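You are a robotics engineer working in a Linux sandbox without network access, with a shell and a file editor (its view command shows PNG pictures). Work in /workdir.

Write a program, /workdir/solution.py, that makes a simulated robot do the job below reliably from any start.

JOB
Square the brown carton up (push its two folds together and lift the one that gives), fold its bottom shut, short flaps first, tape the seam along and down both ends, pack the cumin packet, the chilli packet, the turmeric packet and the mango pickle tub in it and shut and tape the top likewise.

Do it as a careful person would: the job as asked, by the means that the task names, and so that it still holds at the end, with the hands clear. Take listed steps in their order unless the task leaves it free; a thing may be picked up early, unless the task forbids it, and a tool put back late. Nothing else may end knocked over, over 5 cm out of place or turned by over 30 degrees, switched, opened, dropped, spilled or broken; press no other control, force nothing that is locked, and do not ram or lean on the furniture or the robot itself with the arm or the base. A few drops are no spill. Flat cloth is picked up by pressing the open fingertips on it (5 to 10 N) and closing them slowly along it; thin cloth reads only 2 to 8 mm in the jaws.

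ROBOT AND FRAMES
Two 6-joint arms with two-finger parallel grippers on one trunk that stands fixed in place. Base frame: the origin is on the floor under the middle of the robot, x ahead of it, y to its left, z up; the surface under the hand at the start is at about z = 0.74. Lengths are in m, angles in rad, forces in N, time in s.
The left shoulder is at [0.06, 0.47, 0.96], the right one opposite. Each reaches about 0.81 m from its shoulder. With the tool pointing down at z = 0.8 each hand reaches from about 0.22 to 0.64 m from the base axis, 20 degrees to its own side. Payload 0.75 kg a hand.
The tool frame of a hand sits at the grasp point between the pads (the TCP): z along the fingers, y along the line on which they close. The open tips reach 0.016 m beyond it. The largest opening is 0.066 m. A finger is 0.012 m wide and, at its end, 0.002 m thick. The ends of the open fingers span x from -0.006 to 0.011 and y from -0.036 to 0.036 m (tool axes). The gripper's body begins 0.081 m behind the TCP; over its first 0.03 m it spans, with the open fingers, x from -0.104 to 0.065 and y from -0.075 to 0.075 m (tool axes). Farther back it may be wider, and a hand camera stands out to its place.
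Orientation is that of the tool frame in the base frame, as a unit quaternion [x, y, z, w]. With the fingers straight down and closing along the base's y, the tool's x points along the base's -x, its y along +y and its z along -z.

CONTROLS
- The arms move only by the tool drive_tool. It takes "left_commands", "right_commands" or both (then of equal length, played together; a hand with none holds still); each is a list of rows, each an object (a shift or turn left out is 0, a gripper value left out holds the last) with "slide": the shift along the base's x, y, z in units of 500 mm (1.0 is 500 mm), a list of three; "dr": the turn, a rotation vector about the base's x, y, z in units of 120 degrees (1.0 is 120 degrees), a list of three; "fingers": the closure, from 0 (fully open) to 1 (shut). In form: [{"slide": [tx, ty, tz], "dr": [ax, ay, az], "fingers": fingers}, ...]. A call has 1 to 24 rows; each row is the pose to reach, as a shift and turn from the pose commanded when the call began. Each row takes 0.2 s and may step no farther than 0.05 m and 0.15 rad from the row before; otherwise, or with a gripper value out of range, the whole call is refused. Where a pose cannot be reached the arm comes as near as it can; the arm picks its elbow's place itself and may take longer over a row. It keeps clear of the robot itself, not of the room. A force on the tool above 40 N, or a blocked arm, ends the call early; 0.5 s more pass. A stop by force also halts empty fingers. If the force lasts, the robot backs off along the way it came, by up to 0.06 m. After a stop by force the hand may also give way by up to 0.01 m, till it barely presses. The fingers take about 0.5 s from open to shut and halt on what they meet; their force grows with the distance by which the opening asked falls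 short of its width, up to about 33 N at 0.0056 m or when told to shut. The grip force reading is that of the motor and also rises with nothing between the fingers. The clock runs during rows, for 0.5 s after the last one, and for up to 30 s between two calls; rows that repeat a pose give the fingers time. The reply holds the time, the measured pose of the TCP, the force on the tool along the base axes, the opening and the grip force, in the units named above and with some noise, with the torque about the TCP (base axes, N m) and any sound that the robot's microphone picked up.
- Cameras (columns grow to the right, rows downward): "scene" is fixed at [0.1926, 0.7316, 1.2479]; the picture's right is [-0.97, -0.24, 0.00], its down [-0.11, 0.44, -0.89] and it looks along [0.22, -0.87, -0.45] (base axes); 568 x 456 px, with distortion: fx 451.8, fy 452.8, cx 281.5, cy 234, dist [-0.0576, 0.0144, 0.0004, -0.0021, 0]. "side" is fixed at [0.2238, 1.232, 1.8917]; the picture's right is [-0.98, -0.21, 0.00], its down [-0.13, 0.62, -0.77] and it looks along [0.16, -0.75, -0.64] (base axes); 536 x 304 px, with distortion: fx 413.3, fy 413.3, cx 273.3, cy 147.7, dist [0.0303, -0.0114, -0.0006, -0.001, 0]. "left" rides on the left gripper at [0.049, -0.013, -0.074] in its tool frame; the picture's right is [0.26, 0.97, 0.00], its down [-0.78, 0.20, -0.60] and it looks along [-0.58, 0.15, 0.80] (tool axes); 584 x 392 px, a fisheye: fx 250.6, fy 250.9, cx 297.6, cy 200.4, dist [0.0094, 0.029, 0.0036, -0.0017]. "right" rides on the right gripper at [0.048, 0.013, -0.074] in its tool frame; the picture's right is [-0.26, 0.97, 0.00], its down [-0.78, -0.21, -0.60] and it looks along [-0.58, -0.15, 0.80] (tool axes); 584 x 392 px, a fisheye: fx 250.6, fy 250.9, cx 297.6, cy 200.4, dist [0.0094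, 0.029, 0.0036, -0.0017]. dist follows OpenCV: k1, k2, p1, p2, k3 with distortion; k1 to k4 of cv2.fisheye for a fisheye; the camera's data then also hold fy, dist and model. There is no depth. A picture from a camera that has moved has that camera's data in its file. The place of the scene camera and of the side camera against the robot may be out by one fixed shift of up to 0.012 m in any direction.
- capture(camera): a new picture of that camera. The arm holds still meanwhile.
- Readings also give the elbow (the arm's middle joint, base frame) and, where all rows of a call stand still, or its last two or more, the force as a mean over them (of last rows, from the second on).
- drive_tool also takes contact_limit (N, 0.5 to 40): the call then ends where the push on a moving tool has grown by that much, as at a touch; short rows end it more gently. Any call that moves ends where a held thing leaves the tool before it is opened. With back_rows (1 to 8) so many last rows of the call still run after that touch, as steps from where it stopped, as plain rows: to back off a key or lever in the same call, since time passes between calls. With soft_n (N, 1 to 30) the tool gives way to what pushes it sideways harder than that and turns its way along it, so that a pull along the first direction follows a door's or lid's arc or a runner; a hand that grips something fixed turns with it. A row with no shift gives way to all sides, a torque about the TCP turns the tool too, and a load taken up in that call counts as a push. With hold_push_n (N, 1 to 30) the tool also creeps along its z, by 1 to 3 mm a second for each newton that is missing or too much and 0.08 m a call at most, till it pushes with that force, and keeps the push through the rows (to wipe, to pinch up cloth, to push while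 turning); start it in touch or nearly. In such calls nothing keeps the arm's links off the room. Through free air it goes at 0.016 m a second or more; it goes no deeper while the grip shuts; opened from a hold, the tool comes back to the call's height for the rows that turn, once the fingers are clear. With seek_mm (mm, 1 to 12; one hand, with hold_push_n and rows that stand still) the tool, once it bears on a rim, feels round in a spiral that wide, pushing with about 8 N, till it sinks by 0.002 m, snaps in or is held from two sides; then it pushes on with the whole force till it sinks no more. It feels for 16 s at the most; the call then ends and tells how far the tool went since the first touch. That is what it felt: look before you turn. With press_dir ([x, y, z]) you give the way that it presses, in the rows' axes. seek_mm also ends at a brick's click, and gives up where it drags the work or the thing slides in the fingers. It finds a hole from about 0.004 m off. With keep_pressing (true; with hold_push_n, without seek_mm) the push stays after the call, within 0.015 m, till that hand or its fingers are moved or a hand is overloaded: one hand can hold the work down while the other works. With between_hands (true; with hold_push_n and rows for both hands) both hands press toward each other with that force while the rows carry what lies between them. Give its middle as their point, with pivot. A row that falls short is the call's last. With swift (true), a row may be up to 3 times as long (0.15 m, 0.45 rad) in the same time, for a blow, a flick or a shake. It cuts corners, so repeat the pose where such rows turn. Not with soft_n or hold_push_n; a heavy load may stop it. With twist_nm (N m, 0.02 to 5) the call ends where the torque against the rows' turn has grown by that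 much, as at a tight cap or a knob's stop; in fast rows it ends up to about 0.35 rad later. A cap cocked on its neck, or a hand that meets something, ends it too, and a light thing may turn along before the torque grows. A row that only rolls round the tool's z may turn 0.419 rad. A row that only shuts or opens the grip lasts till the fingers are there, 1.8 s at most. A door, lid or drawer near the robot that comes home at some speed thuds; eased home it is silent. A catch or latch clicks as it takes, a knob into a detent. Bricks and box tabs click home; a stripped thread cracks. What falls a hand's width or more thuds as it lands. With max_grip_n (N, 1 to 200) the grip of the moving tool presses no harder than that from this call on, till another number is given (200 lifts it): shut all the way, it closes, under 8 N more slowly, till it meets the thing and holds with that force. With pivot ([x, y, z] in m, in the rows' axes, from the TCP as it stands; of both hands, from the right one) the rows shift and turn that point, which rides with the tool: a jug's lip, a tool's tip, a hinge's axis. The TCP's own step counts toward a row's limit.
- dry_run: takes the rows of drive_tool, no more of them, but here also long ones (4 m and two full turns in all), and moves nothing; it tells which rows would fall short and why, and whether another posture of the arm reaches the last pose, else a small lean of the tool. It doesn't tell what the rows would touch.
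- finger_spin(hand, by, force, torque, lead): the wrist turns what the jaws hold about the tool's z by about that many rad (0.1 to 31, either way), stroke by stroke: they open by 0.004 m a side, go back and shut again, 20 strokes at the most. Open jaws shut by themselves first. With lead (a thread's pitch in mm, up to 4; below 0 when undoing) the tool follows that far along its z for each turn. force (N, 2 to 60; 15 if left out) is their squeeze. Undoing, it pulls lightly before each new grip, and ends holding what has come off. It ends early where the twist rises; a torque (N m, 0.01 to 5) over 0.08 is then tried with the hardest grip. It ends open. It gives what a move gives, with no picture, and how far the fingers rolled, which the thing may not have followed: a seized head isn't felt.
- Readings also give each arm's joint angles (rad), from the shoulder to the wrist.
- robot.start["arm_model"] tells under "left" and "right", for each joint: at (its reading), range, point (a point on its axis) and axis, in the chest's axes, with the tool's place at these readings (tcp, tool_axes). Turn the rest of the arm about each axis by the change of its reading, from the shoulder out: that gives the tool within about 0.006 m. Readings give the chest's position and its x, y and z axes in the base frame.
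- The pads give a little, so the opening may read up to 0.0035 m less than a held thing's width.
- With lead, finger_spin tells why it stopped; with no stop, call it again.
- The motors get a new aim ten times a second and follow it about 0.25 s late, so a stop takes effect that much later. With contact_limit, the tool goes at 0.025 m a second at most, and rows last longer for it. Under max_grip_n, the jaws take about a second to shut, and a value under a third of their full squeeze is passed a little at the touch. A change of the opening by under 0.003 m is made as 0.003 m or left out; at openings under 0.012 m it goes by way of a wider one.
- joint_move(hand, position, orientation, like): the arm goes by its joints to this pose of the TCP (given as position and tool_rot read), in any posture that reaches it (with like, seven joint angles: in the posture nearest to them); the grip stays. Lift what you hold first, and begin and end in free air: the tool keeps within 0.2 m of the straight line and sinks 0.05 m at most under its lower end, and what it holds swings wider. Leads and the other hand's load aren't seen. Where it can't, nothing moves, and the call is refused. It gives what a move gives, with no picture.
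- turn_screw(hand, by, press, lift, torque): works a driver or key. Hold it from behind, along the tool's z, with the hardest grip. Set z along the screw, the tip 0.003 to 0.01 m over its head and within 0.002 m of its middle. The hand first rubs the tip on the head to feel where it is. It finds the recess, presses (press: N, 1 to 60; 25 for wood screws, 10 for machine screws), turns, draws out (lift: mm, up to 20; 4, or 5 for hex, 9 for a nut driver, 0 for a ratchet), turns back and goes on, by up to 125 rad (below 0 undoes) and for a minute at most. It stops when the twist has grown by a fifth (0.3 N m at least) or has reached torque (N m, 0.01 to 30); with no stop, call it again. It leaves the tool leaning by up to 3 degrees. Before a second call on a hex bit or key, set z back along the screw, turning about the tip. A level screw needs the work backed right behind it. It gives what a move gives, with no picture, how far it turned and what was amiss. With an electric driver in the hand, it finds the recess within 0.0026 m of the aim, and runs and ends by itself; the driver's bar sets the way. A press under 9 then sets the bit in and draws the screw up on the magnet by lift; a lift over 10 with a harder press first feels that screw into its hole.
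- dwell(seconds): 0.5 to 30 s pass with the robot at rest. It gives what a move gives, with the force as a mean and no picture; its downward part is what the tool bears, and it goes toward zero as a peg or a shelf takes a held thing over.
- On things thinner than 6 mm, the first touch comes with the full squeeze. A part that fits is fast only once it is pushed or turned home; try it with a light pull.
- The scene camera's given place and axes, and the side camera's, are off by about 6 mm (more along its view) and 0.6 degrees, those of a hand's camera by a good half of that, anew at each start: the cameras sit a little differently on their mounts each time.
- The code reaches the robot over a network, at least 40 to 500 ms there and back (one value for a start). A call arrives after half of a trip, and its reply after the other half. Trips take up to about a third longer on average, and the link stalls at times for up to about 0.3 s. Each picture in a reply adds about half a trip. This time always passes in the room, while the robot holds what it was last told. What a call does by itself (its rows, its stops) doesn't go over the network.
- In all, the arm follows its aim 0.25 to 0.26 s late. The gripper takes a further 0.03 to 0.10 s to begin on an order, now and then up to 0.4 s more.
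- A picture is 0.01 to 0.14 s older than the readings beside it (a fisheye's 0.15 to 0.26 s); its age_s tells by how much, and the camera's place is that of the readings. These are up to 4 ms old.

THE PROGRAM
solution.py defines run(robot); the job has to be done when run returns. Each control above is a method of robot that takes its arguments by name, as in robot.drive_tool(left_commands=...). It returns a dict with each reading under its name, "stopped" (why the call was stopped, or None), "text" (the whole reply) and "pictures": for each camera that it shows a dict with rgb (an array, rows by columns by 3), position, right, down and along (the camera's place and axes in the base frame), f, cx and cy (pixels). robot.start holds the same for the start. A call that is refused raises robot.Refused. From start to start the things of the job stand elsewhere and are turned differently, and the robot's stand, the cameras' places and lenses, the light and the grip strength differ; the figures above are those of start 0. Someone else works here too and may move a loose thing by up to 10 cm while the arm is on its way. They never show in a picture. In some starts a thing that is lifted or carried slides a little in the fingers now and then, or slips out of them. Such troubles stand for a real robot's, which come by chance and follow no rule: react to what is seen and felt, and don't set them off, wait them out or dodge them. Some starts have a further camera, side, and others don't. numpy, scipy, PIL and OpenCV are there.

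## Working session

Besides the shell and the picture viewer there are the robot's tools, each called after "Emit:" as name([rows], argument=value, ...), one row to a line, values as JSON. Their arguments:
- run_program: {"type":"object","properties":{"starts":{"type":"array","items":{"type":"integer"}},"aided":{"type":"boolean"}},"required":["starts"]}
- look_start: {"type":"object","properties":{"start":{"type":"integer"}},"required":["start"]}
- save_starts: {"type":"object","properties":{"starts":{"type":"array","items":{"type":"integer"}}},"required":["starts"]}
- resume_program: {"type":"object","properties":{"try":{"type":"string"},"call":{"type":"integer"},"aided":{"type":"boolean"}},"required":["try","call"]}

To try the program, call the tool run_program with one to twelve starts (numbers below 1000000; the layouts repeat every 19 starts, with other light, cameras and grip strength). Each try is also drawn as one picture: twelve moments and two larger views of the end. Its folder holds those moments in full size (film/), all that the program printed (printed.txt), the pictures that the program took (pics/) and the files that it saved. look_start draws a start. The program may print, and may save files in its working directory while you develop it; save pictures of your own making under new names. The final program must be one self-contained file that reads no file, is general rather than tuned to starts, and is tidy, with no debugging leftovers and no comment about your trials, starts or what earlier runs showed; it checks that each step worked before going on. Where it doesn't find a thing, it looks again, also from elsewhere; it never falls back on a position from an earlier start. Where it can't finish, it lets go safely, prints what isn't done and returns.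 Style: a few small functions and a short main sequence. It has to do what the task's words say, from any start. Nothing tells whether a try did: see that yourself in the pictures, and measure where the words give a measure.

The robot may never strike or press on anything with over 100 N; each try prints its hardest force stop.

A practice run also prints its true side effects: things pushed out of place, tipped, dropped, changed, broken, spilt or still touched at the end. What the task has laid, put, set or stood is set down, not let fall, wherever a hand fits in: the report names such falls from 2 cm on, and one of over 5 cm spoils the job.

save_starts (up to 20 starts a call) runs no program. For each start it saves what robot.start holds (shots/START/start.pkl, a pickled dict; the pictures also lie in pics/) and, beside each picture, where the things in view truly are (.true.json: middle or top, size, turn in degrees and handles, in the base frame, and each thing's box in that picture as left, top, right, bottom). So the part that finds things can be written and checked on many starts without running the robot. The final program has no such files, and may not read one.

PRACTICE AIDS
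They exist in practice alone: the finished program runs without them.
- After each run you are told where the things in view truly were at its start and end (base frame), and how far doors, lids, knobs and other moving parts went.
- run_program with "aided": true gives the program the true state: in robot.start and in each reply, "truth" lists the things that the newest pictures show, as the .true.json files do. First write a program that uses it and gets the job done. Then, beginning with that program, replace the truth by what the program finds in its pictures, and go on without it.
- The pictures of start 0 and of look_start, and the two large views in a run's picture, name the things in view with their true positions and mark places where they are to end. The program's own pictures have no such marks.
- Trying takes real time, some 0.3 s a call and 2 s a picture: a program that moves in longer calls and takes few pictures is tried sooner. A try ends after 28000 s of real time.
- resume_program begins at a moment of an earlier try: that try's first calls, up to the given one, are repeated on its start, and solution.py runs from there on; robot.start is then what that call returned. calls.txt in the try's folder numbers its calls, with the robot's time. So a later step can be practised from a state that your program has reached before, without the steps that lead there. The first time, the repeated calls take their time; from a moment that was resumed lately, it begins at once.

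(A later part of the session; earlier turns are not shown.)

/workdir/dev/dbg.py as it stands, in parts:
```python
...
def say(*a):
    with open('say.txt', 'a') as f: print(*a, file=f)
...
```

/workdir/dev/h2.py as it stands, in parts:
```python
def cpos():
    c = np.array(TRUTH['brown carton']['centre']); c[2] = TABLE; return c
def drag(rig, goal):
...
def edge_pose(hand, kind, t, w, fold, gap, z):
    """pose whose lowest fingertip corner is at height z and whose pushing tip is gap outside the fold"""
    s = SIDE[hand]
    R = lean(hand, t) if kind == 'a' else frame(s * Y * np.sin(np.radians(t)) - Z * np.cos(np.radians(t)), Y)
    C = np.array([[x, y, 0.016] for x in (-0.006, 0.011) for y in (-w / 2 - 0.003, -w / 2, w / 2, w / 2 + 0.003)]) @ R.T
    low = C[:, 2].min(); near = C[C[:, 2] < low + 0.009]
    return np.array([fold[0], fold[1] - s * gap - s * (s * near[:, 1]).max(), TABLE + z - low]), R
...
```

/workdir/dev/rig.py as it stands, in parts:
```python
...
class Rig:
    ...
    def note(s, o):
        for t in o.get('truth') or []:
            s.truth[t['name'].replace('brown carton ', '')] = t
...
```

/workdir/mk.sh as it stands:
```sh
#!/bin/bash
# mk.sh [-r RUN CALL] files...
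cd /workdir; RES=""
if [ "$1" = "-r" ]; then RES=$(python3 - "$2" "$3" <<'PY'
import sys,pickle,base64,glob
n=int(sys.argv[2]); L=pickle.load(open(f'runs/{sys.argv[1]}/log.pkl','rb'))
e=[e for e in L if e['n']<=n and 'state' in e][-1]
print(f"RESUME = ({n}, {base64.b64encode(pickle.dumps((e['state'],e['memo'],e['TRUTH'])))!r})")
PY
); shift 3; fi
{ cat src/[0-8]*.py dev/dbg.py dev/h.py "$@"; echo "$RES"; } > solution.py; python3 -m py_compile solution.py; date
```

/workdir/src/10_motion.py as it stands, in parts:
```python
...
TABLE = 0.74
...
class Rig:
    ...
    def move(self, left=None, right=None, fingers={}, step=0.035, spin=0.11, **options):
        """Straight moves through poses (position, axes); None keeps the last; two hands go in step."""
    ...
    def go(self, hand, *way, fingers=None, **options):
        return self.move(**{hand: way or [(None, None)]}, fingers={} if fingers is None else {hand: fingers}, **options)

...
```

```bash
cd /workdir; cat src/10_motion.py; cat dev/dbg.py; cat dev/h.py; cat dev/off.py; cat src/20_camera.py
```

```text
import cv2
import numpy as np
from scipy.optimize import least_squares
from scipy.spatial.transform import Rotation

HANDS = ('left', 'right')
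TABLE = 0.74
X, Y, Z = np.eye(3)


class Failed(Exception):
    """A step that could not be done."""


# ---------------------------------------------------------------- geometry

def unit(v):
    v = np.asarray(v, float)
    return v / np.linalg.norm(v)


def turn(axis, degrees):
    return Rotation.from_rotvec(np.radians(degrees) * np.asarray(axis, float)).as_matrix()


def rotmat(v):
    return Rotation.from_rotvec(v).as_matrix()


def rotvec(R):
    return Rotation.from_matrix(R).as_rotvec()


def frame(z, y):
    """Tool axes with the fingers along z, closing along y."""
    z = unit(z)
    y = unit(y - z * np.dot(y, z))
    return np.column_stack([np.cross(y, z), y, z])


def wrap(angle):
    return (angle + np.pi) % (2 * np.pi) - np.pi


# ---------------------------------------------------------------- arm model

SIDE = {'left': -1.0, 'right': 1.0}
UPPER, UPPER_BEND, FOREARM, HAND = 0.30585, 0.19595, 0.3, 0.1997
JOINT_LOW = np.array([-3.05, -1.81, 0.22, -3.05, -1.83, -3.05])
JOINT_HIGH = np.array([3.05, 1.22, 3.10, 3.05, 2.19, 3.05])
JOINT_PLAY = np.array([0.0044, 0.012, 0.009, 0.003, 0.003, 0.005])
JOINT_SAG = np.array([0.0, 0.044, 0.023, 0.066, 0.054, 0.017])


def shoulder(hand):
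    return np.array([0.06, -0.47 * SIDE[hand], 0.96])


def about_z(a):
    c, s = np.cos(a), np.sin(a)
    return np.array([[c, -s, 0], [s, c, 0], [0, 0, 1.0]])


def about_y(a):
    c, s = np.cos(a), np.sin(a)
    return np.array([[c, 0, s], [0, 1.0, 0], [-s, 0, c]])


def chain(hand, q):
    """Tool pose, and the axis and a point of each joint."""
    s, base = SIDE[hand], shoulder(hand)
    waist = about_z(s * q[0])
    elbow = base + UPPER * (waist @ about_y(q[1] + UPPER_BEND))[:, 2]
    forearm = waist @ about_y(q[1] + q[2])
    wrist = elbow + FOREARM * forearm[:, 2]
    rolled = forearm @ about_z(s * q[3])
    R = rolled @ about_y(q[4]) @ about_z(s * q[5])
    axes = np.array([s * Z, waist[:, 1], waist[:, 1], s * forearm[:, 2], rolled[:, 1], s * R[:, 2]])
    return wrist + HAND * R[:, 2], R, axes, np.array([base, base, elbow, wrist, wrist, wrist])


def joints_for(hand, p, R, like=None):
    """Joint angles for a tool pose (nearest to like), or None if it is too far."""
    s, w = SIDE[hand], p - HAND * R[:, 2] - shoulder(hand)
    heading, out = np.arctan2(w[1], w[0]), np.hypot(w[0], w[1])
    cosine = (w @ w - UPPER ** 2 - FOREARM ** 2) / (2 * UPPER * FOREARM)
    if abs(cosine) > 1:
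        return None
    bend = np.arccos(cosine)
    lean = np.arctan2(out, w[2]) - np.arctan2(FOREARM * np.sin(bend), UPPER + FOREARM * cosine)
    M = (about_z(heading) @ about_y(lean + bend)).T @ R
    roll, spin = np.arctan2(M[1, 2], M[0, 2]), np.arctan2(M[2, 1], -M[2, 0])
    pitch = np.arccos(np.clip(M[2, 2], -1, 1))
    arm = [s * heading, lean - UPPER_BEND, bend + UPPER_BEND]
    options = [np.array(arm + [s * roll, pitch, s * spin]),
               np.array(arm + [s * wrap(roll + np.pi), -pitch, s * wrap(spin + np.pi)])]
    like = np.array(arm + [0, 0.3, 0]) if like is None else like
    return min(options, key=lambda q: np.abs(q - like).sum())


def joint_margin(q):
    return -1.0 if q is None else np.minimum(q - JOINT_LOW, JOINT_HIGH - q).min()


def sag(hand, q):
    """How far the joints give under the hand's weight."""
    _, R, axes, points = chain(hand, q)
    weight_at = points[3] + 0.1 * R[:, 2] - 0.012 * R[:, 0]
    return JOINT_SAG * np.einsum('ij,ij->i', np.cross(weight_at - points, -Z), axes)


class Arm:
    """Turns wanted tool poses into commands that allow for the joints' play and sag."""

    def __init__(self, hand, reply):
        self.hand = hand
        self.read(reply)
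        self.play = np.zeros(6)
        self.shift, self.twist = np.zeros(3), np.eye(3)
        self.rest()

    def read(self, reply):
        get = lambda key: np.array(reply[f'{self.hand}_{key}'], float)
        self.p, self.R = get('position'), Rotation.from_quat(get('tool_rot')).as_matrix()
        self.joints = np.delete(get('joint angles'), 2)
        self.force, self.opening = get('force'), float(get('opening'))

    def rest(self):
        """Takes the pose that is read as the wanted one."""
        self.aim, self.q = (self.p, self.R), self.joints
        self.sent = chain(self.hand, self.q - sag(self.hand, self.q))[:2]

    def command(self, p, R):
        self.aim = (p, R)
        p, R = p + self.shift, self.twist @ R
        q = joints_for(self.hand, p, R, self.q)
        if q is None:
            raise Failed(f'the {self.hand} hand cannot reach {np.round(p, 3)}')
        self.play = np.clip(self.play + 5 * (q - self.q), -JOINT_PLAY, JOINT_PLAY)
        self.q = q
        return chain(self.hand, q + self.play - sag(self.hand, q))[:2]

    def learn(self):
        """Takes what a move through free air fell short into the next commands."""
        self.shift = np.clip(self.shift + self.aim[0] - self.p, -0.03, 0.03)
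        self.twist = rotmat(np.clip(rotvec(self.aim[1] @ self.R.T @ self.twist), -0.12, 0.12))
        q = joints_for(self.hand, self.aim[0] + self.shift, self.twist @ self.aim[1], self.q)
        self.q = self.q if q is None else q

    def error(self):
        return np.linalg.norm(self.aim[0] - self.p)


class Rig:
    """Both arms and the cameras."""

    def __init__(self, robot):
        self.robot, self.reply = robot, robot.start
        self.arm = {hand: Arm(hand, robot.start) for hand in HANDS}

    def take(self, reply):
        self.reply = reply
        for arm in self.arm.values():
            arm.read(reply)

    def send(self, poses, fingers, options):
        rows = {}
        for hand, path in poses.items():
            p0, R0 = self.arm[hand].sent
            grip = {'fingers': float(fingers[hand])} if hand in fingers else {}
            rows[f'{hand}_commands'] = [dict(slide=((p - p0) / 0.5).tolist(),
                                             dr=(rotvec(R @ R0.T) / np.radians(120)).tolist(), **grip)
                                        for p, R in path]
        self.take(self.robot.drive_tool(**rows, **options))
        for hand, path in poses.items():
            self.arm[hand].sent = path[-1]

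    def follow(self, paths, fingers={}, free=True, **options):
        """Plays equally long lists of close poses; returns why it was stopped, or None."""
        poses = {hand: [self.arm[hand].command(*pose) for pose in path] for hand, path in paths.items()}
        poses = subdivide(poses, {hand: self.arm[hand].sent for hand in poses})
        for k in range(0, len(next(iter(poses.values()))), 24):
            self.send({hand: path[k:k + 24] for hand, path in poses.items()}, fingers, options)
            if self.reply['stopped']:
                for hand in poses:
                    self.arm[hand].rest()
                return self.reply['stopped']
        for hand in paths if free is True else free or ():
            self.arm[hand].learn()

    def move(self, left=None, right=None, fingers={}, step=0.035, spin=0.11, **options):
        """Straight moves through poses (position, axes); None keeps the last; two hands go in step."""
        ways = {hand: way for hand, way in zip(HANDS, (left, right)) if way}
        last = {hand: self.arm[hand].aim for hand in ways}
        paths = {hand: [] for hand in ways}
        for k in range(max(map(len, ways.values()))):
            goal = {hand: [old if new is None else np.asarray(new, float)
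                           for old, new in zip(last[hand], way[min(k, len(way) - 1)])] for hand, way in ways.items()}
            count = max(steps_between(last[hand], goal[hand], step, spin) for hand in ways)
            for hand in ways:
                paths[hand] += between(last[hand], goal[hand], count)
            last = goal
        return self.follow(paths, fingers, **options)

    def go(self, hand, *way, fingers=None, **options):
        return self.move(**{hand: way or [(None, None)]}, fingers={} if fingers is None else {hand: fingers}, **options)

    def look(self, camera):
        return Camera(self.robot.capture(camera=camera)['pictures'][camera])


def steps_between(a, b, step, spin):
    far = max(np.linalg.norm(b[0] - a[0]) / step, np.linalg.norm(rotvec(b[1] @ a[1].T)) / spin)
    return max(1, int(np.ceil(far - 1e-6)))


def between(a, b, count):
    v = rotvec(b[1] @ a[1].T)
    return [(a[0] + (b[0] - a[0]) * t, rotmat(v * t) @ a[1]) for t in np.arange(1, count + 1) / count]


def subdivide(paths, last):
    """Splits the rows that are longer than the controller takes."""
    out = {hand: [] for hand in paths}
    for k in range(len(next(iter(paths.values())))):
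        count = max(steps_between(last[hand], path[k], 0.049, 0.147) for hand, path in paths.items())
        for hand, path in paths.items():
            out[hand] += between(last[hand], path[k], count)
        last = {hand: path[k] for hand, path in paths.items()}
    return out


# ---- development logging (never part of the final program)
import pickle, traceback
def say(*a):
    with open('say.txt', 'a') as f: print(*a, file=f)
def r3(x, n=3): return np.round(np.asarray(x, float), n).tolist()
LOG = []; TRUTH = {}; NCALL = [0]
def _note(o):
    for t in o.get('truth') or []: TRUTH[t['name'].replace('brown carton ', '')] = dict(t, n=NCALL[0])
def _extra(o):
    return ' | '.join(l for l in o['text'].split('\n') if not l.startswith(('left_', 'right_', 'chest', 'time_s', 'left joints', 'right joints', 'stops so far', 'truth')))[:230]
def tline():
    c = TRUTH.get('brown carton')
    if not c: return ''
    return f"C {c['centre']} {c['yaw']:.0f} {c.get('tilt')} " + ' '.join(f"{''.join(w[0] for w in k.split())}={v['now']:.1f}" for k, v in sorted(TRUTH.items()) if 'now' in v and v['n'] == NCALL[0] and (abs(v['now']) > 1.5) and k not in ('back wall', 'right wall'))
class Spy:
    def __init__(s, robot): s.r = robot; s.start = robot.start; s.Refused = robot.Refused; _note(robot.start)
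    def __getattr__(s, name):
        def call(**kw):
            o = getattr(s.r, name)(**kw); NCALL[0] += 1; _note(o)
            LOG.append(dict(n=NCALL[0], name=name, kw=kw, o={k: v for k, v in o.items() if k != 'pictures'}, pic=(o.get('pictures') or {}).get(kw.get('camera')), cam=kw.get('camera')))
            return o
        return call
_follow = Rig.follow
def _logged(s, paths, fingers={}, free=True, **options):
    aims = {h: v[-1] for h, v in paths.items()}
    out = _follow(s, paths, fingers, free, **options)
    line = f"#{NCALL[0]} {s.reply['time_s']:.0f}s"
    for h, (p, R) in aims.items():
        a = s.arm[h]
        line += f" {h[0].upper()} {r3(p)} e{r3((a.p - p) * 1000, 0)} {np.degrees(np.linalg.norm(rotvec(a.R @ R.T))):.0f}d F{r3(a.force, 0)} o{a.opening*1000:.0f}".replace('.0,', ',').replace('.0]', ']').replace(', ', ',')
    _state(s); LOG[-1]['TRUTH'] = dict(TRUTH)
    say(line, tline(), _extra(s.reply))
    return out
Rig.follow = _logged
def _state(rig):
    LOG[-1]['state'] = {h: dict(a.__dict__) for h, a in rig.arm.items()}
    LOG[-1]['memo'] = pickle.dumps(MEMO)
MEMO = {}
def run(robot):
    if 'RESUME' in globals(): NCALL[0] = RESUME[0]
    rig = Rig(Spy(robot))
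    if 'RESUME' in globals():
        import base64
        st, memo, truth = pickle.loads(base64.b64decode(RESUME[1]))
        MEMO.update(pickle.loads(memo))
        for k, v in truth.items(): TRUTH.setdefault(k, v)
        for h, d in st.items(): rig.arm[h].__dict__.update(d)
        rig.take(robot.start)
    try: trial(rig)
    except Exception: say(traceback.format_exc()); print(traceback.format_exc()[-300:])
    pickle.dump(LOG, open('log.pkl', 'wb'))
def lean(hand, t, a=X):
    s = SIDE[hand]; u = np.cross(Z, a)
    return frame(s * u * np.sin(np.radians(t)) - Z * np.cos(np.radians(t)), -s * a)
def tipat(p, R, off=np.array([0.0025, 0, 0.016])):
    return (np.asarray(p) - R @ off, R)
import sys, glob, json, pickle, os
from PIL import Image
for _f in sorted(glob.glob('/workdir/src/[0-8]*.py')): exec(compile(open(_f).read(),_f,'exec'))
Cam=Camera
np.set_printoptions(linewidth=200,suppress=True,precision=4)
def r3(x, n=3): return np.round(np.asarray(x, float), n).tolist()
def loadpic(path):
    d = json.load(open(path.replace('.png', '.json'))); d['rgb'] = np.array(Image.open(path).convert('RGB')); return d
def draw(cam, segs, scale=1.5, col=(255, 0, 255), img=None, gain=1.0):
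    if img is None:
        img = cv2.resize(np.clip(cam.rgb * gain, 0, 255).astype(np.uint8), None, fx=scale, fy=scale, interpolation=cv2.INTER_CUBIC)
    for a, b in segs:
        P = np.linspace(a, b, 16); uv = (cam.project(P) + 0.5) * scale - 0.5
        if np.abs(uv).max() < 1e4: cv2.polylines(img, [np.round(uv * 16).astype(np.int32)], False, col, 1, cv2.LINE_AA, 4)
    return img
def sheet(imgs, out, cols=3):
    H = max(i.shape[0] for i in imgs); W = max(i.shape[1] for i in imgs); rows = (len(imgs) + cols - 1) // cols
    m = np.zeros((H * rows, W * cols, 3), np.uint8)
    for k, i in enumerate(imgs): m[(k // cols) * H:(k // cols) * H + i.shape[0], (k % cols) * W:(k % cols) * W + i.shape[1]] = i
    Image.fromarray(m).save(out)
def loop(P): return [(P[i], P[(i + 1) % len(P)]) for i in range(len(P))]
def lastrun(): return sorted(glob.glob('/workdir/runs/*'))[-1]
def rectify(cam, o, ex, ey, xr, yr, res=0.0004, gain=1.0, grid=0.02):
    xs = np.arange(xr[0], xr[1], res); ys = np.arange(yr[0], yr[1], res)
    X = np.asarray(o) + xs[None, :, None] * np.asarray(ex) + ys[:, None, None] * np.asarray(ey)
    uv = cam.project(X).astype(np.float32)
    im = cv2.remap(np.clip(cam.rgb * gain, 0, 255).astype(np.uint8), uv[..., 0], uv[..., 1], cv2.INTER_CUBIC)
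    if grid:
        ov = im.copy()
        for g in np.arange(np.ceil(xr[0] / grid), xr[1] / grid):
            i = int(round((g * grid - xr[0]) / res)); cv2.line(ov, (i, 0), (i, len(ys)), (255, 0, 0), 1)
        for g in np.arange(np.ceil(yr[0] / grid), yr[1] / grid):
            i = int(round((g * grid - yr[0]) / res)); cv2.line(ov, (0, i), (len(xs), i), (255, 0, 0), 1)
        im = cv2.addWeighted(im, 0.7, ov, 0.3, 0)
        for g in np.arange(np.ceil(xr[0] / grid), xr[1] / grid):
            cv2.putText(im, f'{g*grid*1000:.0f}', (int((g * grid - xr[0]) / res) + 1, 10), 0, 0.35, (255, 255, 0), 1)
        for g in np.arange(np.ceil(yr[0] / grid), yr[1] / grid):
            cv2.putText(im, f'{g*grid*1000:.0f}', (1, int((g * grid - yr[0]) / res) - 1), 0, 0.35, (255, 255, 0), 1)
    return im
def plot(series, w=260, h=200, title='', rng=None):
    im = np.full((h, w, 3), 255, np.uint8); A = np.vstack([np.c_[x, y] for x, y in series])
    lo, hi = (A.min(0), A.max(0)) if rng is None else (np.array(rng[0]), np.array(rng[1]))
    T = lambda P: ((P - lo) / (hi - lo + 1e-9) * [w - 20, -(h - 30)] + [10, h - 10]).astype(np.int32)
    cv2.line(im, tuple(T(np.array([lo[0], 0]))), tuple(T(np.array([hi[0], 0]))), (200, 200, 200))
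    for (x, y), c in zip(series, [(255, 0, 0), (0, 150, 0), (0, 0, 255), (200, 120, 0), (150, 0, 150), (0, 150, 150)] * 5):
        P = T(np.c_[x, y]); cv2.polylines(im, [P], False, c, 1, cv2.LINE_AA)
        for p in P: cv2.circle(im, tuple(p), 1, c, -1)
    cv2.putText(im, f'{title} y {lo[1]:.3g}..{hi[1]:.3g}', (2, 12), 0, 0.4, (0, 0, 0), 1)
    return im

def log(run=None): return pickle.load(open((run or lastrun())+'/log.pkl','rb'))
def shots(run=None, out='/workdir/tmp/a.png', cols=3, scale=0.9, sel=None, cams=None, gain=1.4):
    P=[e for e in log(run) if e['cam'] and (cams is None or e['cam'] in cams)]
    if sel is not None: P=[P[i] for i in sel] if not isinstance(sel,slice) else P[sel]
    ims=[]
    for e in P:
        im=draw(Cam(e['pic']),[],scale,gain=gain); cv2.putText(im,f"#{e['n']} {e['cam']}",(4,14),0,0.5,(255,255,0),1); ims.append(im)
    sheet(ims,out,cols)

class Camera:
    def __init__(s, pic, p=None, R=None):
        s.pic = pic; s.rgb = pic['rgb']
        s.p = np.array(pic['position'], float) if p is None else p
        s.R = Rotation.from_matrix(np.column_stack([pic['right'], pic['down'], pic['along']])).as_matrix() if R is None else R
        s.f = np.array([pic['f'], pic.get('fy', pic['f'])]); s.c = np.array([pic['cx'], pic['cy']])
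        s.k = np.array(pic.get('dist', np.zeros(5)), float); s.fish = pic.get('model') == 'fisheye'
    def project(s, X):
        Y = (np.asarray(X, float) - s.p) @ s.R
        if s.fish:
            r = np.hypot(Y[..., 0], Y[..., 1]) + 1e-12; t = np.arctan2(r, Y[..., 2]); t2 = np.minimum(t * t, 3.0); k = s.k
            xy = Y[..., :2] * (t * (1 + t2 * (k[0] + t2 * (k[1] + t2 * (k[2] + t2 * k[3])))) / r)[..., None]
        else:
            z = np.maximum(Y[..., 2], 1e-3); x, y = Y[..., 0] / z, Y[..., 1] / z; r2 = np.minimum(x * x + y * y, 2.0); k = s.k
            g = 1 + r2 * (k[0] + r2 * (k[1] + r2 * k[4]))
            xy = np.stack([x * g + 2 * k[2] * x * y + k[3] * (r2 + 2 * x * x), y * g + k[2] * (r2 + 2 * y * y) + 2 * k[3] * x * y], -1)
        return xy * s.f + s.c
    def rays(s, uv):
        uv = np.asarray(uv, float); sh = uv.shape[:-1]; uv = uv.reshape(-1, 2)
        m = (uv - s.c) / s.f
        if s.fish:
            d = np.hypot(*m.T) + 1e-12; t = d.copy(); k = s.k
            for _ in range(8):
                t2 = t * t; t = d / (1 + t2 * (k[0] + t2 * (k[1] + t2 * (k[2] + t2 * k[3]))))
            Y = np.column_stack([m * (np.sin(t) / d)[:, None], np.cos(t)])
        else:
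            m = cv2.undistortPoints(m[:, None], np.eye(3), s.k)[:, 0]
            Y = np.column_stack([m, np.ones(len(m))]); Y /= np.linalg.norm(Y, axis=1)[:, None]
        return (Y @ s.R.T).reshape(*sh, 3)
    def on_plane(s, uv, z):
        d = s.rays(uv)
        return s.p + d * ((z - s.p[2]) / d[..., 2])[..., None]
```

```bash
cd /workdir; sed -i 's/^    say(line, tline(), _extra(s.reply))/    if not QUIET[0]: say(line, tline(), _extra(s.reply))/; s/^MEMO = {}/MEMO = {}; QUIET = [False]\ndef note(*a):\n    with open("note.txt", "a") as f: print(*a, file=f)/' dev/dbg.py
cat > dev/e10.py <<'EOF'
def settle_z(rig, hand, tol=0.0004):
    for _ in range(4):
        a = rig.arm[hand]
        if abs(a.aim[0][2] - a.p[2]) < tol: break
        rig.go(hand)
def trial(rig):
    gy = TRUTH['blue tape gun']['centre'][1]
    goal = np.array([0.335, gy + 0.375, TABLE])
    A, B = ('u', 48, 0.0), ('a', 22, 0.0)
    V = [(A, ('a', 30, 0.0), 0.0015), (B, ('a', 30, 0.0), 0.0015), (A, ('a', 30, 0.0), 0.0035), (A, ('a', 36, 0.0), 0.0007), (A, ('a', 30, 0.02), 0.001)]
    for vl, vr, zl in V:
        drag(rig, goal)
        c = cpos(); say('---', vl, vr)
        L = lambda gap, z: [edge_pose('left', *vl, c + Y * 0.105, gap, z)]
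        Rr = lambda gap, z: [edge_pose('right', *vr, c - Y * 0.255, gap, z)]
        rig.move(L(0.008, 0.04), Rr(0.010, 0.05), fingers={'left': 1 - vl[2] / 0.066, 'right': 1 - vr[2] / 0.066})
        rig.move(L(0.008, 0.012), Rr(0.010, 0.012), step=0.015)
        rig.move(L(0.008, 0.008), Rr(0.010, 0.008), step=0.015)
        rig.move(L(0.008, -0.005), Rr(0.010, -0.007), free=False, step=0.005)
        tl = rig.arm['left'].p[2] - L(0, 0)[0][0][2]; tr = rig.arm['right'].p[2] - Rr(0, 0)[0][0][2]
        rig.go('left', *L(0.008, tl - 0.002), free=False)
        rig.go('right', *Rr(0.010, tr + zl + 0.001), free=False)
        rig.go('right', *Rr(0.006, tr + zl), step=0.004)
        settle_z(rig, 'right')
        rig.go('right', *Rr(-0.014, tr + zl), free=False, step=0.005)
        z1 = rig.arm['right'].p[2] - Rr(0, tr)[0][0][2]
        res = []
        for push, up in ((0.022, 0.015), (0.030, 0.022), (0.038, 0.026), (0.046, 0.03)):
            st = rig.go('right', *Rr(-push, tr + zl + up), free=False, step=0.006)
            a = rig.arm['right']
            res.append(f"{a.force[1]:.0f}N/{(a.p[2]-Rr(0,tr)[0][0][2])*1000:.0f}mm/{TRUTH['left wall']['now']:.0f}/{TRUTH['brown carton']['tilt']:.0f}" + ('S' if st else ''))
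            if st or TRUTH['left wall']['now'] > 4: break
        note(vl, vr, zl, f'tl {tl*1000:.1f} tr {tr*1000:.1f} z1 {z1*1000:.1f} zl {(rig.arm["left"].p[2] - L(0, tl)[0][0][2])*1000:.1f}', *res, 'OPEN' if TRUTH['left wall']['now'] > 4 else '')
        rig.go('right', *Rr(-0.020, tr + 0.008), *Rr(0.0, tr + 0.006), free=False, step=0.015)
        rig.move(L(0.016, 0.006) + L(0.012, 0.04), Rr(0.016, 0.012) + Rr(0.012, 0.05), free=False)
EOF
./mk.sh dev/h2.py dev/e10.py
```

```text
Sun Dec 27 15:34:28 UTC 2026
```

Emit:
run_program(starts=[1,20,3,5], aided=true)

```text
start 1: the program ran to its end; ended at 145 s after 102 calls; force stops 0; side effects: none; picture: runs/017_start1/film.png
truly, at the start (base frame, m): brown carton middle [0.385, 0.07, 0.742], turned -90.0 degrees; cumin packet middle [0.585, 0.12, 0.758], turned -87.0 degrees; brown carton inside top [0.34, 0.07, 0.818], turned -90.0 degrees; chilli packet middle [0.585, 0.037, 0.758], turned -89.0 degrees; turmeric packet middle [0.585, -0.047, 0.758], turned -93.0 degrees; mango pickle tub middle [0.578, -0.144, 0.774], turned -76.0 degrees; brown carton back bottom flap middle [0.296, -0.08, 0.751], turned to 0.0 degrees (shut 90.0, open 0.0); brown carton back wall middle [0.385, -0.08, 0.751], turned to 178.0 degrees (shut 90.0, open 0.0); brown carton right bottom flap middle [0.3, -0.11, 0.744], turned to -0.0 degrees (shut 90.0, open 0.0); brown carton right wall middle [0.385, -0.11, 0.744], turned to 2.0 degrees (shut 90.0, open 0.0); brown carton back top flap middle [0.474, -0.08, 0.751], turned to 0.0 degrees (shut 90.0, open 0.0); blue tape gun middle [0.419, -0.267, 0.769], turned 0.0 degrees; brown carton front bottom flap middle [0.296, 0.07, 0.742], turned to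 0.0 degrees (shut 90.0, open 0.0); brown carton left bottom flap middle [0.3, 0.1, 0.748], turned to 0.0 degrees (shut 90.0, open 0.0); brown carton left wall middle [0.385, 0.1, 0.748], turned to 2.0 degrees (shut 90.0, open 0.0); brown carton front top flap middle [0.474, 0.07, 0.742], turned to 0.0 degrees (shut 90.0, open 0.0)
truly, at the end (base frame, m): brown carton middle [0.335, 0.11, 0.742], turned -90.0 degrees; cumin packet middle [0.585, 0.12, 0.758], turned -87.0 degrees; brown carton inside top [0.29, 0.11, 0.818], turned -90.0 degrees; chilli packet middle [0.585, 0.037, 0.758], turned -89.0 degrees; turmeric packet middle [0.585, -0.047, 0.758], turned -93.0 degrees; mango pickle tub middle [0.578, -0.144, 0.774], turned -76.0 degrees; brown carton left wall middle [0.335, 0.141, 0.748], turned to 2.0 degrees (shut 90.0, open 0.0); brown carton right wall middle [0.335, -0.07, 0.744], turned to 2.0 degrees (shut 90.0, open 0.0); brown carton left bottom flap middle [0.25, 0.14, 0.748], turned to 0.0 degrees (shut 90.0, open 0.0); brown carton left top flap middle [0.42, 0.141, 0.748], turned to 0.0 degrees (shut 90.0, open 0.0); blue tape gun middle [0.419, -0.267, 0.769], turned 0.0 degrees; brown carton right bottom flap middle [0.251, -0.07, 0.744], turned to 0.0 degrees (shut 90.0, open 0.0); brown carton back wall middle [0.335, -0.04, 0.751], turned to 178.0 degrees (shut 90.0, open 0.0); brown carton right top flap middle [0.42, -0.069, 0.744], turned to 0.1 degrees (shut 90.0, open 0.0); brown carton front bottom flap middle [0.246, 0.11, 0.742], turned to 0.2 degrees (shut 90.0, open 0.0); brown carton front top flap middle [0.424, 0.111, 0.742], turned to 0.2 degrees (shut 90.0, open 0.0)
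truly, parts that move: brown carton back bottom flap turns from 90 (shut) to 0 (open) degrees: 0 at the start, 0 to 0 on the way, 0 at the end; brown carton back wall turns from 90 (shut) to 0 (open) degrees: 178 at the start, 178 to 178 on the way, 178 at the end; brown carton right bottom flap turns from 90 (shut) to 0 (open) degrees: -0 at the start, -0 to -0 on the way, 0 at the end; brown carton right wall turns from 90 (shut) to 0 (open) degrees: 2 at the start, 2 to 2 on the way, 2 at the end; brown carton back top flap turns from 90 (shut) to 0 (open) degrees: 0 at the start, 0 to 0 on the way, 0 at the end; brown carton front bottom flap turns from 90 (shut) to 0 (open) degrees: 0 at the start, 0 to 0.2 on the way, 0.2 at the end; brown carton left bottom flap turns from 90 (shut) to 0 (open) degrees: 0 at the start, 0 to 0 on the way, 0 at the end; brown carton left wall turns from 90 (shut) to 0 (open) degrees: 2 at the start, 2 to 2 on the way, 2 at the end

start 20: the program ran to its end; ended at 134 s after 104 calls; force stops 0; side effects: none; picture: runs/017_start20/film.png
truly, at the start (base frame, m): brown carton middle [0.385, 0.07, 0.742], turned -90.0 degrees; cumin packet middle [0.585, 0.12, 0.758], turned -87.0 degrees; brown carton inside top [0.34, 0.07, 0.818], turned -90.0 degrees; chilli packet middle [0.585, 0.037, 0.758], turned -89.0 degrees; turmeric packet middle [0.585, -0.047, 0.758], turned -93.0 degrees; mango pickle tub middle [0.578, -0.144, 0.774], turned -76.0 degrees; brown carton back bottom flap middle [0.296, -0.08, 0.751], turned to 0.0 degrees (shut 90.0, open 0.0); brown carton left bottom flap middle [0.3, 0.1, 0.748], turned to 0.0 degrees (shut 90.0, open 0.0); brown carton back wall middle [0.385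, -0.08, 0.751], turned to 178.0 degrees (shut 90.0, open 0.0); brown carton front bottom flap middle [0.296, 0.07, 0.742], turned to 0.0 degrees (shut 90.0, open 0.0); brown carton left wall middle [0.385, 0.1, 0.748], turned to 2.0 degrees (shut 90.0, open 0.0); brown carton back top flap middle [0.474, -0.08, 0.751], turned to 0.0 degrees (shut 90.0, open 0.0); brown carton left top flap middle [0.47, 0.1, 0.748], turned to 0.0 degrees (shut 90.0, open 0.0); blue tape gun middle [0.419, -0.267, 0.769], turned 0.0 degrees; brown carton front top flap middle [0.474, 0.07, 0.742], turned to 0.0 degrees (shut 90.0, open 0.0)
truly, at the end (base frame, m): brown carton middle [0.339, 0.115, 0.742], turned -89.0 degrees; cumin packet middle [0.585, 0.12, 0.758], turned -87.0 degrees; brown carton inside top [0.294, 0.114, 0.818], turned -89.0 degrees; chilli packet middle [0.585, 0.037, 0.758], turned -89.0 degrees; turmeric packet middle [0.585, -0.047, 0.758], turned -93.0 degrees; mango pickle tub middle [0.578, -0.144, 0.774], turned -76.0 degrees; brown carton left wall middle [0.338, 0.145, 0.748], turned to 2.0 degrees (shut 90.0, open 0.0); brown carton left bottom flap middle [0.253, 0.143, 0.748], turned to 0.0 degrees (shut 90.0, open 0.0); brown carton right wall middle [0.343, -0.065, 0.744], turned to 2.0 degrees (shut 90.0, open 0.0); brown carton left top flap middle [0.423, 0.147, 0.748], turned to 0.0 degrees (shut 90.0, open 0.0); blue tape gun middle [0.419, -0.267, 0.769], turned 0.0 degrees; brown carton right bottom flap middle [0.258, -0.067, 0.744], turned to 0.0 degrees (shut 90.0, open 0.0); brown carton back wall middle [0.343, -0.035, 0.751], turned to 178.0 degrees (shut 90.0, open 0.0); brown carton front bottom flap middle [0.25, 0.112, 0.742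], turned to 0.3 degrees (shut 90.0, open 0.0); brown carton front top flap middle [0.428, 0.117, 0.742], turned to 0.1 degrees (shut 90.0, open 0.0); brown carton right top flap middle [0.428, -0.063, 0.744], turned to 0.0 degrees (shut 90.0, open 0.0)
truly, parts that move: brown carton back bottom flap turns from 90 (shut) to 0 (open) degrees: 0 at the start, 0 to 0 on the way, 0 at the end; brown carton left bottom flap turns from 90 (shut) to 0 (open) degrees: 0 at the start, 0 to 0 on the way, 0 at the end; brown carton back wall turns from 90 (shut) to 0 (open) degrees: 178 at the start, 176.1 to 178 on the way, 178 at the end; brown carton front bottom flap turns from 90 (shut) to 0 (open) degrees: 0 at the start, 0 to 0.3 on the way, 0.3 at the end; brown carton left wall turns from 90 (shut) to 0 (open) degrees: 2 at the start, 2 to 3.9 on the way, 2 at the end; brown carton back top flap turns from 90 (shut) to 0 (open) degrees: 0 at the start, 0 to 0 on the way, 0 at the end; brown carton left top flap turns from 90 (shut) to 0 (open) degrees: 0 at the start, 0 to 0 on the way, 0 at the end; brown carton front top flap turns from 90 (shut) to 0 (open) degrees: 0 at the start, 0 to 0.1 on the way, 0.1 at the end

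start 3: the program ran to its end; ended at 134 s after 110 calls; force stops 0; side effects: none; picture: runs/017_start3/film.png
truly, at the start (base frame, m): brown carton middle [0.395, 0.065, 0.742], turned -116.0 degrees; cumin packet middle [0.609, 0.124, 0.758], turned -64.0 degrees; brown carton inside top [0.354, 0.084, 0.818], turned -116.0 degrees; chilli packet middle [0.612, 0.04, 0.758], turned -90.0 degrees; turmeric packet middle [0.612, -0.037, 0.758], turned -84.0 degrees; mango pickle tub middle [0.64, -0.13, 0.774], turned 52.0 degrees; brown carton back wall middle [0.329, -0.07, 0.751], turned to 178.0 degrees (shut 90.0, open 0.0); brown carton back top flap middle [0.409, -0.109, 0.751], turned to 0.0 degrees (shut 90.0, open 0.0); brown carton right bottom flap middle [0.24, -0.06, 0.744], turned to -0.0 degrees (shut 90.0, open 0.0); brown carton back bottom flap middle [0.249, -0.032, 0.751], turned to 0.0 degrees (shut 90.0, open 0.0); blue tape gun middle [0.421, -0.26, 0.769], turned 4.0 degrees; brown carton left bottom flap middle [0.331, 0.129, 0.748], turned to 0.0 degrees (shut 90.0, open 0.0); brown carton front bottom flap middle [0.315, 0.103, 0.742], turned to 0.0 degrees (shut 90.0, open 0.0); brown carton front top flap middle [0.475, 0.026, 0.742], turned to 0.0 degrees (shut 90.0, open 0.0); brown carton left wall middle [0.408, 0.092, 0.748], turned to 2.0 degrees (shut 90.0, open 0.0); brown carton left top flap middle [0.484, 0.055, 0.748], turned to 0.0 degrees (shut 90.0, open 0.0)
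truly, at the end (base frame, m): brown carton middle [0.344, 0.123, 0.742], turned -91.0 degrees; cumin packet middle [0.609, 0.124, 0.758], turned -64.0 degrees; brown carton inside top [0.299, 0.124, 0.818], turned -91.0 degrees; chilli packet middle [0.612, 0.04, 0.758], turned -90.0 degrees; turmeric packet middle [0.612, -0.037, 0.758], turned -84.0 degrees; mango pickle tub middle [0.64, -0.13, 0.774], turned 52.0 degrees; brown carton left wall middle [0.344, 0.153, 0.748], turned to 2.0 degrees (shut 90.0, open 0.0); brown carton left top flap middle [0.429, 0.151, 0.748], turned to 0.0 degrees (shut 90.0, open 0.0); brown carton right wall middle [0.34, -0.057, 0.744], turned to 2.0 degrees (shut 90.0, open 0.0); blue tape gun middle [0.421, -0.26, 0.769], turned 4.0 degrees; brown carton left bottom flap middle [0.259, 0.155, 0.748], turned to 0.0 degrees (shut 90.0, open 0.0); brown carton right top flap middle [0.425, -0.059, 0.744], turned to -0.0 degrees (shut 90.0, open 0.0); brown carton back wall middle [0.341, -0.027, 0.751], turned to 178.0 degrees (shut 90.0, open 0.0); brown carton front top flap middle [0.433, 0.121, 0.742], turned to 0.1 degrees (shut 90.0, open 0.0); brown carton right bottom flap middle [0.255, -0.055, 0.744], turned to -0.0 degrees (shut 90.0, open 0.0); brown carton front bottom flap middle [0.255, 0.125, 0.742], turned to 0.1 degrees (shut 90.0, open 0.0)
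truly, parts that move: brown carton back wall turns from 90 (shut) to 0 (open) degrees: 178 at the start, 178 to 178 on the way, 178 at the end; brown carton back top flap turns from 90 (shut) to 0 (open) degrees: 0 at the start, 0 to 0 on the way, 0 at the end; brown carton right bottom flap turns from 90 (shut) to 0 (open) degrees: -0 at the start, -0 to -0 on the way, -0 at the end; brown carton back bottom flap turns from 90 (shut) to 0 (open) degrees: 0 at the start, 0 to 0 on the way, 0 at the end; brown carton left bottom flap turns from 90 (shut) to 0 (open) degrees: 0 at the start, 0 to 0 on the way, 0 at the end; brown carton front bottom flap turns from 90 (shut) to 0 (open) degrees: 0 at the start, 0 to 0.1 on the way, 0.1 at the end; brown carton front top flap turns from 90 (shut) to 0 (open) degrees: 0 at the start, 0 to 0.1 on the way, 0.1 at the end; brown carton left wall turns from 90 (shut) to 0 (open) degrees: 2 at the start, 2 to 2 on the way, 2 at the end

start 5: the program ran to its end; ended at 156 s after 121 calls; force stops 0; side effects: none; picture: runs/017_start5/film.png
truly, at the start (base frame, m): brown carton middle [0.346, 0.079, 0.742], turned -76.0 degrees; cumin packet middle [0.599, 0.144, 0.758], turned -59.0 degrees; brown carton inside top [0.302, 0.068, 0.818], turned -76.0 degrees; chilli packet middle [0.58, 0.055, 0.758], turned -83.0 degrees; turmeric packet middle [0.586, -0.029, 0.758], turned -115.0 degrees; mango pickle tub middle [0.603, -0.152, 0.774], turned -28.0 degrees; brown carton back bottom flap middle [0.295, -0.088, 0.751], turned to 0.0 degrees (shut 90.0, open 0.0); brown carton back wall middle [0.382, -0.067, 0.751], turned to 178.0 degrees (shut 90.0, open 0.0); blue tape gun middle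 [0.415, -0.273, 0.769], turned 1.0 degrees; brown carton back top flap middle [0.468, -0.046, 0.751], turned to 0.0 degrees (shut 90.0, open 0.0); brown carton left top flap middle [0.421, 0.128, 0.748], turned to 0.0 degrees (shut 90.0, open 0.0); brown carton left wall middle [0.338, 0.108, 0.748], turned to 2.0 degrees (shut 90.0, open 0.0); brown carton front bottom flap middle [0.259, 0.057, 0.742], turned to 0.0 degrees (shut 90.0, open 0.0); brown carton front top flap middle [0.432, 0.1, 0.742], turned to 0.0 degrees (shut 90.0, open 0.0); brown carton left bottom flap middle [0.256, 0.087, 0.748], turned to 0.0 degrees (shut 90.0, open 0.0)
truly, at the end (base frame, m): brown carton middle [0.338, 0.104, 0.742], turned -90.0 degrees; cumin packet middle [0.599, 0.144, 0.758], turned -59.0 degrees; brown carton inside top [0.294, 0.104, 0.818], turned -90.0 degrees; chilli packet middle [0.58, 0.055, 0.758], turned -83.0 degrees; turmeric packet middle [0.586, -0.029, 0.758], turned -115.0 degrees; mango pickle tub middle [0.603, -0.152, 0.774], turned -28.0 degrees; brown carton left wall middle [0.338, 0.134, 0.748], turned to 2.0 degrees (shut 90.0, open 0.0); brown carton right wall middle [0.34, -0.076, 0.744], turned to 2.0 degrees (shut 90.0, open 0.0); blue tape gun middle [0.415, -0.273, 0.769], turned 1.0 degrees; brown carton left bottom flap middle [0.253, 0.134, 0.748], turned to 0.0 degrees (shut 90.0, open 0.0); brown carton left top flap middle [0.423, 0.135, 0.748], turned to 0.0 degrees (shut 90.0, open 0.0); brown carton back wall middle [0.34, -0.046, 0.751], turned to 178.0 degrees (shut 90.0, open 0.0); brown carton right top flap middle [0.425, -0.075, 0.744], turned to -0.0 degrees (shut 90.0, open 0.0); brown carton right bottom flap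 middle [0.255, -0.077, 0.744], turned to -0.0 degrees (shut 90.0, open 0.0); brown carton front bottom flap middle [0.25, 0.103, 0.742], turned to 0.1 degrees (shut 90.0, open 0.0); brown carton front top flap middle [0.427, 0.105, 0.742], turned to 0.0 degrees (shut 90.0, open 0.0)
truly, parts that move: brown carton back bottom flap turns from 90 (shut) to 0 (open) degrees: 0 at the start, 0 to 0 on the way, 0 at the end; brown carton back wall turns from 90 (shut) to 0 (open) degrees: 178 at the start, 178 to 178 on the way, 178 at the end; brown carton back top flap turns from 90 (shut) to 0 (open) degrees: 0 at the start, 0 to 0 on the way, 0 at the end; brown carton left top flap turns from 90 (shut) to 0 (open) degrees: 0 at the start, 0 to 0 on the way, 0 at the end; brown carton left wall turns from 90 (shut) to 0 (open) degrees: 2 at the start, 2 to 2 on the way, 2 at the end; brown carton front bottom flap turns from 90 (shut) to 0 (open) degrees: 0 at the start, 0 to 0.1 on the way, 0.1 at the end; brown carton front top flap turns from 90 (shut) to 0 (open) degrees: 0 at the start, 0 to 0 on the way, 0 at the end; brown carton left bottom flap turns from 90 (shut) to 0 (open) degrees: 0 at the start, 0 to 0 on the way, 0 at the end
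```

```bash
cd /workdir; for r in runs/017*; do echo $r; cat $r/note.txt; done; sed -n 8,26p runs/017_start1/say.txt
```

```text
runs/017_start1
('u', 48, 0.0) ('a', 30, 0.0) 0.0015 tl -5.0 tr 2.4 z1 0.6 zl -1.9 -0N/17mm/2/0 -1N/23mm/2/0 -2N/28mm/2/0 -3N/32mm/2/0 
('a', 22, 0.0) ('a', 30, 0.0) 0.0015 tl -4.1 tr 2.7 z1 4.4 zl -1.1 -2N/20mm/2/0 -1N/26mm/2/0 -2N/31mm/2/0 -4N/35mm/2/0 
('u', 48, 0.0) ('a', 30, 0.0) 0.0035 tl -1.1 tr 2.2 z1 3.7 zl -2.8 -5N/16mm/2/2 -8N/23mm/2/3 -12N/26mm/2/3 -15N/29mm/2/4 
('u', 48, 0.0) ('a', 36, 0.0) 0.0007 tl -5.3 tr 3.0 z1 0.2 zl -4.7 -10N/10mm/2/1 -12N/16mm/2/2 -17N/20mm/2/3 -20N/22mm/2/3 
('u', 48, 0.0) ('a', 30, 0.02) 0.001 tl -0.7 tr 2.6 z1 1.5 zl 0.9 -2N/17mm/2/0 -2N/24mm/2/0 -2N/29mm/2/0 -3N/33mm/2/0 
runs/017_start20
('u', 48, 0.0) ('a', 30, 0.0) 0.0015 tl -0.9 tr 2.4 z1 0.3 zl 0.5 -2N/16mm/2/0 -1N/23mm/2/0 -2N/27mm/2/0 -2N/32mm/2/0 
('a', 22, 0.0) ('a', 30, 0.0) 0.0015 tl -2.8 tr 2.3 z1 0.4 zl -1.0 -5N/12mm/2/1 -8N/18mm/2/2 -13N/21mm/2/3 -17N/24mm/2/3 
('u', 48, 0.0) ('a', 30, 0.0) 0.0035 tl -7.0 tr 2.7 z1 1.6 zl -3.9 -1N/17mm/2/0 -2N/24mm/2/0 -3N/28mm/2/0 -4N/33mm/2/0 
('u', 48, 0.0) ('a', 36, 0.0) 0.0007 tl -5.4 tr 2.7 z1 0.5 zl -6.2 -9N/11mm/2/1 -11N/17mm/2/2 -16N/20mm/2/3 -19N/23mm/4/3 
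('u', 48, 0.0) ('a', 30, 0.02) 0.001 tl -0.9 tr 2.8 z1 0.3 zl -1.2 -5N/14mm/2/2 -8N/19mm/2/3 -12N/22mm/2/3 -16N/24mm/2/4 
runs/017_start3
('u', 48, 0.0) ('a', 30, 0.0) 0.0015 tl -5.0 tr -3.9 z1 1.7 zl -1.8 -0N/17mm/2/0 -1N/24mm/2/0 -1N/28mm/2/0 -3N/32mm/2/0 
('a', 22, 0.0) ('a', 30, 0.0) 0.0015 tl -5.6 tr -3.8 z1 1.0 zl -2.0 -2N/17mm/2/0 -2N/24mm/2/0 -1N/28mm/2/0 -2N/32mm/2/0 
('u', 48, 0.0) ('a', 30, 0.0) 0.0035 tl -5.9 tr -3.7 z1 1.4 zl -2.9 -1N/17mm/2/0 -2N/25mm/2/0 -1N/28mm/2/0 -2N/33mm/2/0 
('u', 48, 0.0) ('a', 36, 0.0) 0.0007 tl -6.7 tr -4.5 z1 0.1 zl -6.3 -8N/12mm/2/2 -11N/18mm/2/3 -13N/20mm/2/3 -16N/23mm/2/4 
('u', 48, 0.0) ('a', 30, 0.02) 0.001 tl -5.1 tr -3.9 z1 0.3 zl -1.7 -2N/15mm/2/0 -2N/23mm/2/0 -2N/27mm/2/0 -2N/31mm/2/0 
runs/017_start5
('u', 48, 0.0) ('a', 30, 0.0) 0.0015 tl -6.2 tr -2.3 z1 2.8 zl -2.7 -2N/20mm/2/0 -2N/27mm/2/0 -2N/30mm/2/0 -2N/35mm/2/0 
('a', 22, 0.0) ('a', 30, 0.0) 0.0015 tl -4.8 tr -2.3 z1 -0.1 zl -1.5 -1N/16mm/2/0 -2N/23mm/2/0 -0N/27mm/2/0 -2N/31mm/2/0 
('u', 48, 0.0) ('a', 30, 0.0) 0.0035 tl -5.9 tr -2.3 z1 2.1 zl -2.8 -2N/18mm/2/0 -1N/24mm/2/0 -0N/28mm/2/0 -2N/33mm/2/0 
('u', 48, 0.0) ('a', 36, 0.0) 0.0007 tl -5.4 tr -1.7 z1 0.7 zl -2.0 -2N/17mm/2/0 -1N/24mm/2/0 -1N/28mm/2/0 -2N/32mm/2/0 
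('u', 48, 0.0) ('a', 30, 0.02) 0.001 tl -5.6 tr -2.0 z1 3.3 zl -2.2 -1N/20mm/2/0 -2N/27mm/2/0 -1N/31mm/2/0 -2N/36mm/2/0 
#8 13s L [0.339,0.16,0.763] e[-2,2,5] 0d F[-10,11,21] o45 R [0.347,0.004,0.767] e[3,-0,8] 1d F[-4,-8,14] o46 C [0.343, 0.107, 0.742] -87 0 lw=2.0 
#9 14s L [0.327,0.162,0.763] e[7,-1,6] 1d F[7,-4,0] o46 R [0.327,0.006,0.767] e[11,0,9] 1d F[9,7,0] o45 C [0.339, 0.107, 0.742] -88 0 lw=2.0 
#10 15s L [0.335,0.161,0.804] e[2,-4,1] 0d F[-0,0,-7] o46 R [0.335,0.005,0.808] e[-3,3,-1] 0d F[-0,-0,-6] o46 C [0.336, 0.107, 0.742] -88 0 lw=2.0 
--- ('u', 48, 0.0) ('a', 30, 0.0)
#11 19s L [0.336,0.234,0.793] e[-1,-3,-1] 0d F[2,-1,3] o0 R [0.336,-0.171,0.809] e[-4,2,-0] 1d F[6,6,-5] o0 C [0.336, 0.107, 0.742] -88 0 lw=2.0 
#12 21s L [0.336,0.234,0.765] e[1,0,2] 0d F[-4,1,6] o0 R [0.336,-0.171,0.771] e[-2,-2,-2] 0d F[-4,-2,5] o0 C [0.336, 0.107, 0.742] -88 0 lw=2.0 
#13 22s L [0.336,0.234,0.761] e[1,-0,0] 0d F[-4,2,5] o0 R [0.336,-0.171,0.767] e[1,1,0] 0d F[-4,-2,4] o0 C [0.336, 0.107, 0.742] -88 0 lw=2.0 
#14 23s L [0.336,0.234,0.748] e[1,-0,-0] 0d F[-4,1,5] o0 R [0.336,-0.171,0.752] e[3,3,9] 1d F[-11,-12,25] o0 C [0.336, 0.107, 0.742] -88 0 lw=2.0 
#15 24s L [0.336,0.234,0.746] e[1,0,0] 0d F[-3,1,5] o0 C [0.336, 0.107, 0.742] -88 0 lw=2.0 
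#16 25s R [0.336,-0.171,0.764] e[3,0,0] 0d F[6,3,-8] o0 C [0.336, 0.107, 0.742] -88 0 lw=2.0 
#17 26s R [0.336,-0.167,0.763] e[3,0,1] 0d F[-6,-5,4] o0 C [0.336, 0.107, 0.742] -88 0 lw=2.0 
#18 27s R [0.336,-0.167,0.763] e[2,2,1] 0d F[0,-1,3] o0 C [0.336, 0.107, 0.742] -88 0 lw=2.0 
#19 28s R [0.336,-0.167,0.763] e[2,1,0] 0d F[2,1,-1] o0 C [0.336, 0.107, 0.742] -88 0 lw=2.0 
#20 30s R [0.336,-0.147,0.763] e[-4,-3,-1] 0d F[-6,-6,3] o0 C [0.337, 0.114, 0.742] -89 0 lw=2.0 
#21 31s R [0.336,-0.139,0.778] e[-3,-3,1] 1d F[-0,-0,-6] o0 C [0.338, 0.117, 0.742] -90 0 lw=2.0 
#22 32s R [0.336,-0.131,0.785] e[-4,-4,-0] 1d F[0,-1,-7] o0 C [0.338, 0.117, 0.742] -90 0 lw=2.0 
#23 34s R [0.336,-0.123,0.789] e[-4,-3,1] 1d F[-0,-2,-6] o0 C [0.338, 0.117, 0.742] -90 0 lw=2.0 
#24 35s R [0.336,-0.115,0.793] e[-4,-3,1] 0d F[-1,-3,-4] o0 C [0.338, 0.117, 0.742] -90 0 lw=2.0 
#25 37s R [0.336,-0.161,0.768] e[-6,-2,1] 1d F[6,5,-7] o0 C [0.338, 0.117, 0.742] -90 0 lw=2.0 
```

```bash
cd /workdir; grep -n -A16 "('a', 36" runs/017_start20/say.txt | cut -c1-175 | tail -13
```

```text
78-#74 95s L [0.335,0.239,0.748] e[0,1,-0] 0d F[-4,1,6] o0 R [0.335,-0.154,0.752] e[2,0,10] 1d F[-11,-15,29] o0 C [0.335, 0.113, 0.742] -88 0 lw=2.0 
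79-#75 96s L [0.335,0.239,0.746] e[1,1,-0] 0d F[-3,0,5] o0 C [0.335, 0.113, 0.742] -88 0 lw=2.0 
80-#76 97s R [0.335,-0.154,0.764] e[-1,-2,-0] 1d F[5,4,-8] o0 C [0.335, 0.113, 0.742] -88 0 lw=2.0 
81-#77 98s R [0.335,-0.15,0.763] e[1,-1,-0] 1d F[-6,-5,4] o0 C [0.335, 0.115, 0.743] -88 1 lw=2.0 
82-#78 100s R [0.335,-0.13,0.763] e[7,-9,-0] 1d F[-6,-13,7] o0 C [0.34, 0.127, 0.743] -90 1 lw=2.0 
83-#79 101s R [0.335,-0.122,0.778] e[7,-13,-5] 2d F[-1,-9,-8] o0 C [0.345, 0.13, 0.745] -89 1 lw=2.0 
84-#80 102s R [0.335,-0.114,0.785] e[9,-17,-6] 2d F[2,-11,-6] o0 C [0.347, 0.134, 0.746] -89 2 lw=2.0 
85-#81 103s R [0.335,-0.106,0.789] e[14,-21,-6] 2d F[-1,-16,-5] o0 C [0.35, 0.137, 0.746] -88 3 lw=2.0 
86-#82 104s R [0.335,-0.098,0.793] e[19,-27,-8] 3d F[-1,-19,-4] o0 C [0.351, 0.139, 0.745] -88 3 lw=3.9 
87-#83 106s R [0.335,-0.144,0.768] e[-3,0,0] 1d F[5,5,-7] o0 C [0.342, 0.127, 0.742] -89 0 lw=2.0 
88-#84 107s L [0.335,0.243,0.793] e[-1,2,1] 1d F[6,1,-8] o0 R [0.335,-0.156,0.809] e[-1,0,1] 1d F[-1,-1,-7] o0 C [0.341, 0.125, 0.742] -88 0 lw=2.0 
89-#85 110s L [0.339,0.178,0.824] e[1,0,1] 0d F[1,1,-7] o46 R [0.345,0.022,0.828] e[-2,-1,2] 0d F[-7,-12,1] o46 C [0.341, 0.125, 0.742] -88 0 lw=2.0 
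90-#86 111s L [0.339,0.178,0.776] e[-2,2,-2] 0d F[3,-1,4] o46 R [0.345,0.022,0.78] e[-0,-0,-0] 0d F[2,2,3] o46 C [0.341, 0.125, 0.742] -88 0 lw=2.0 
```

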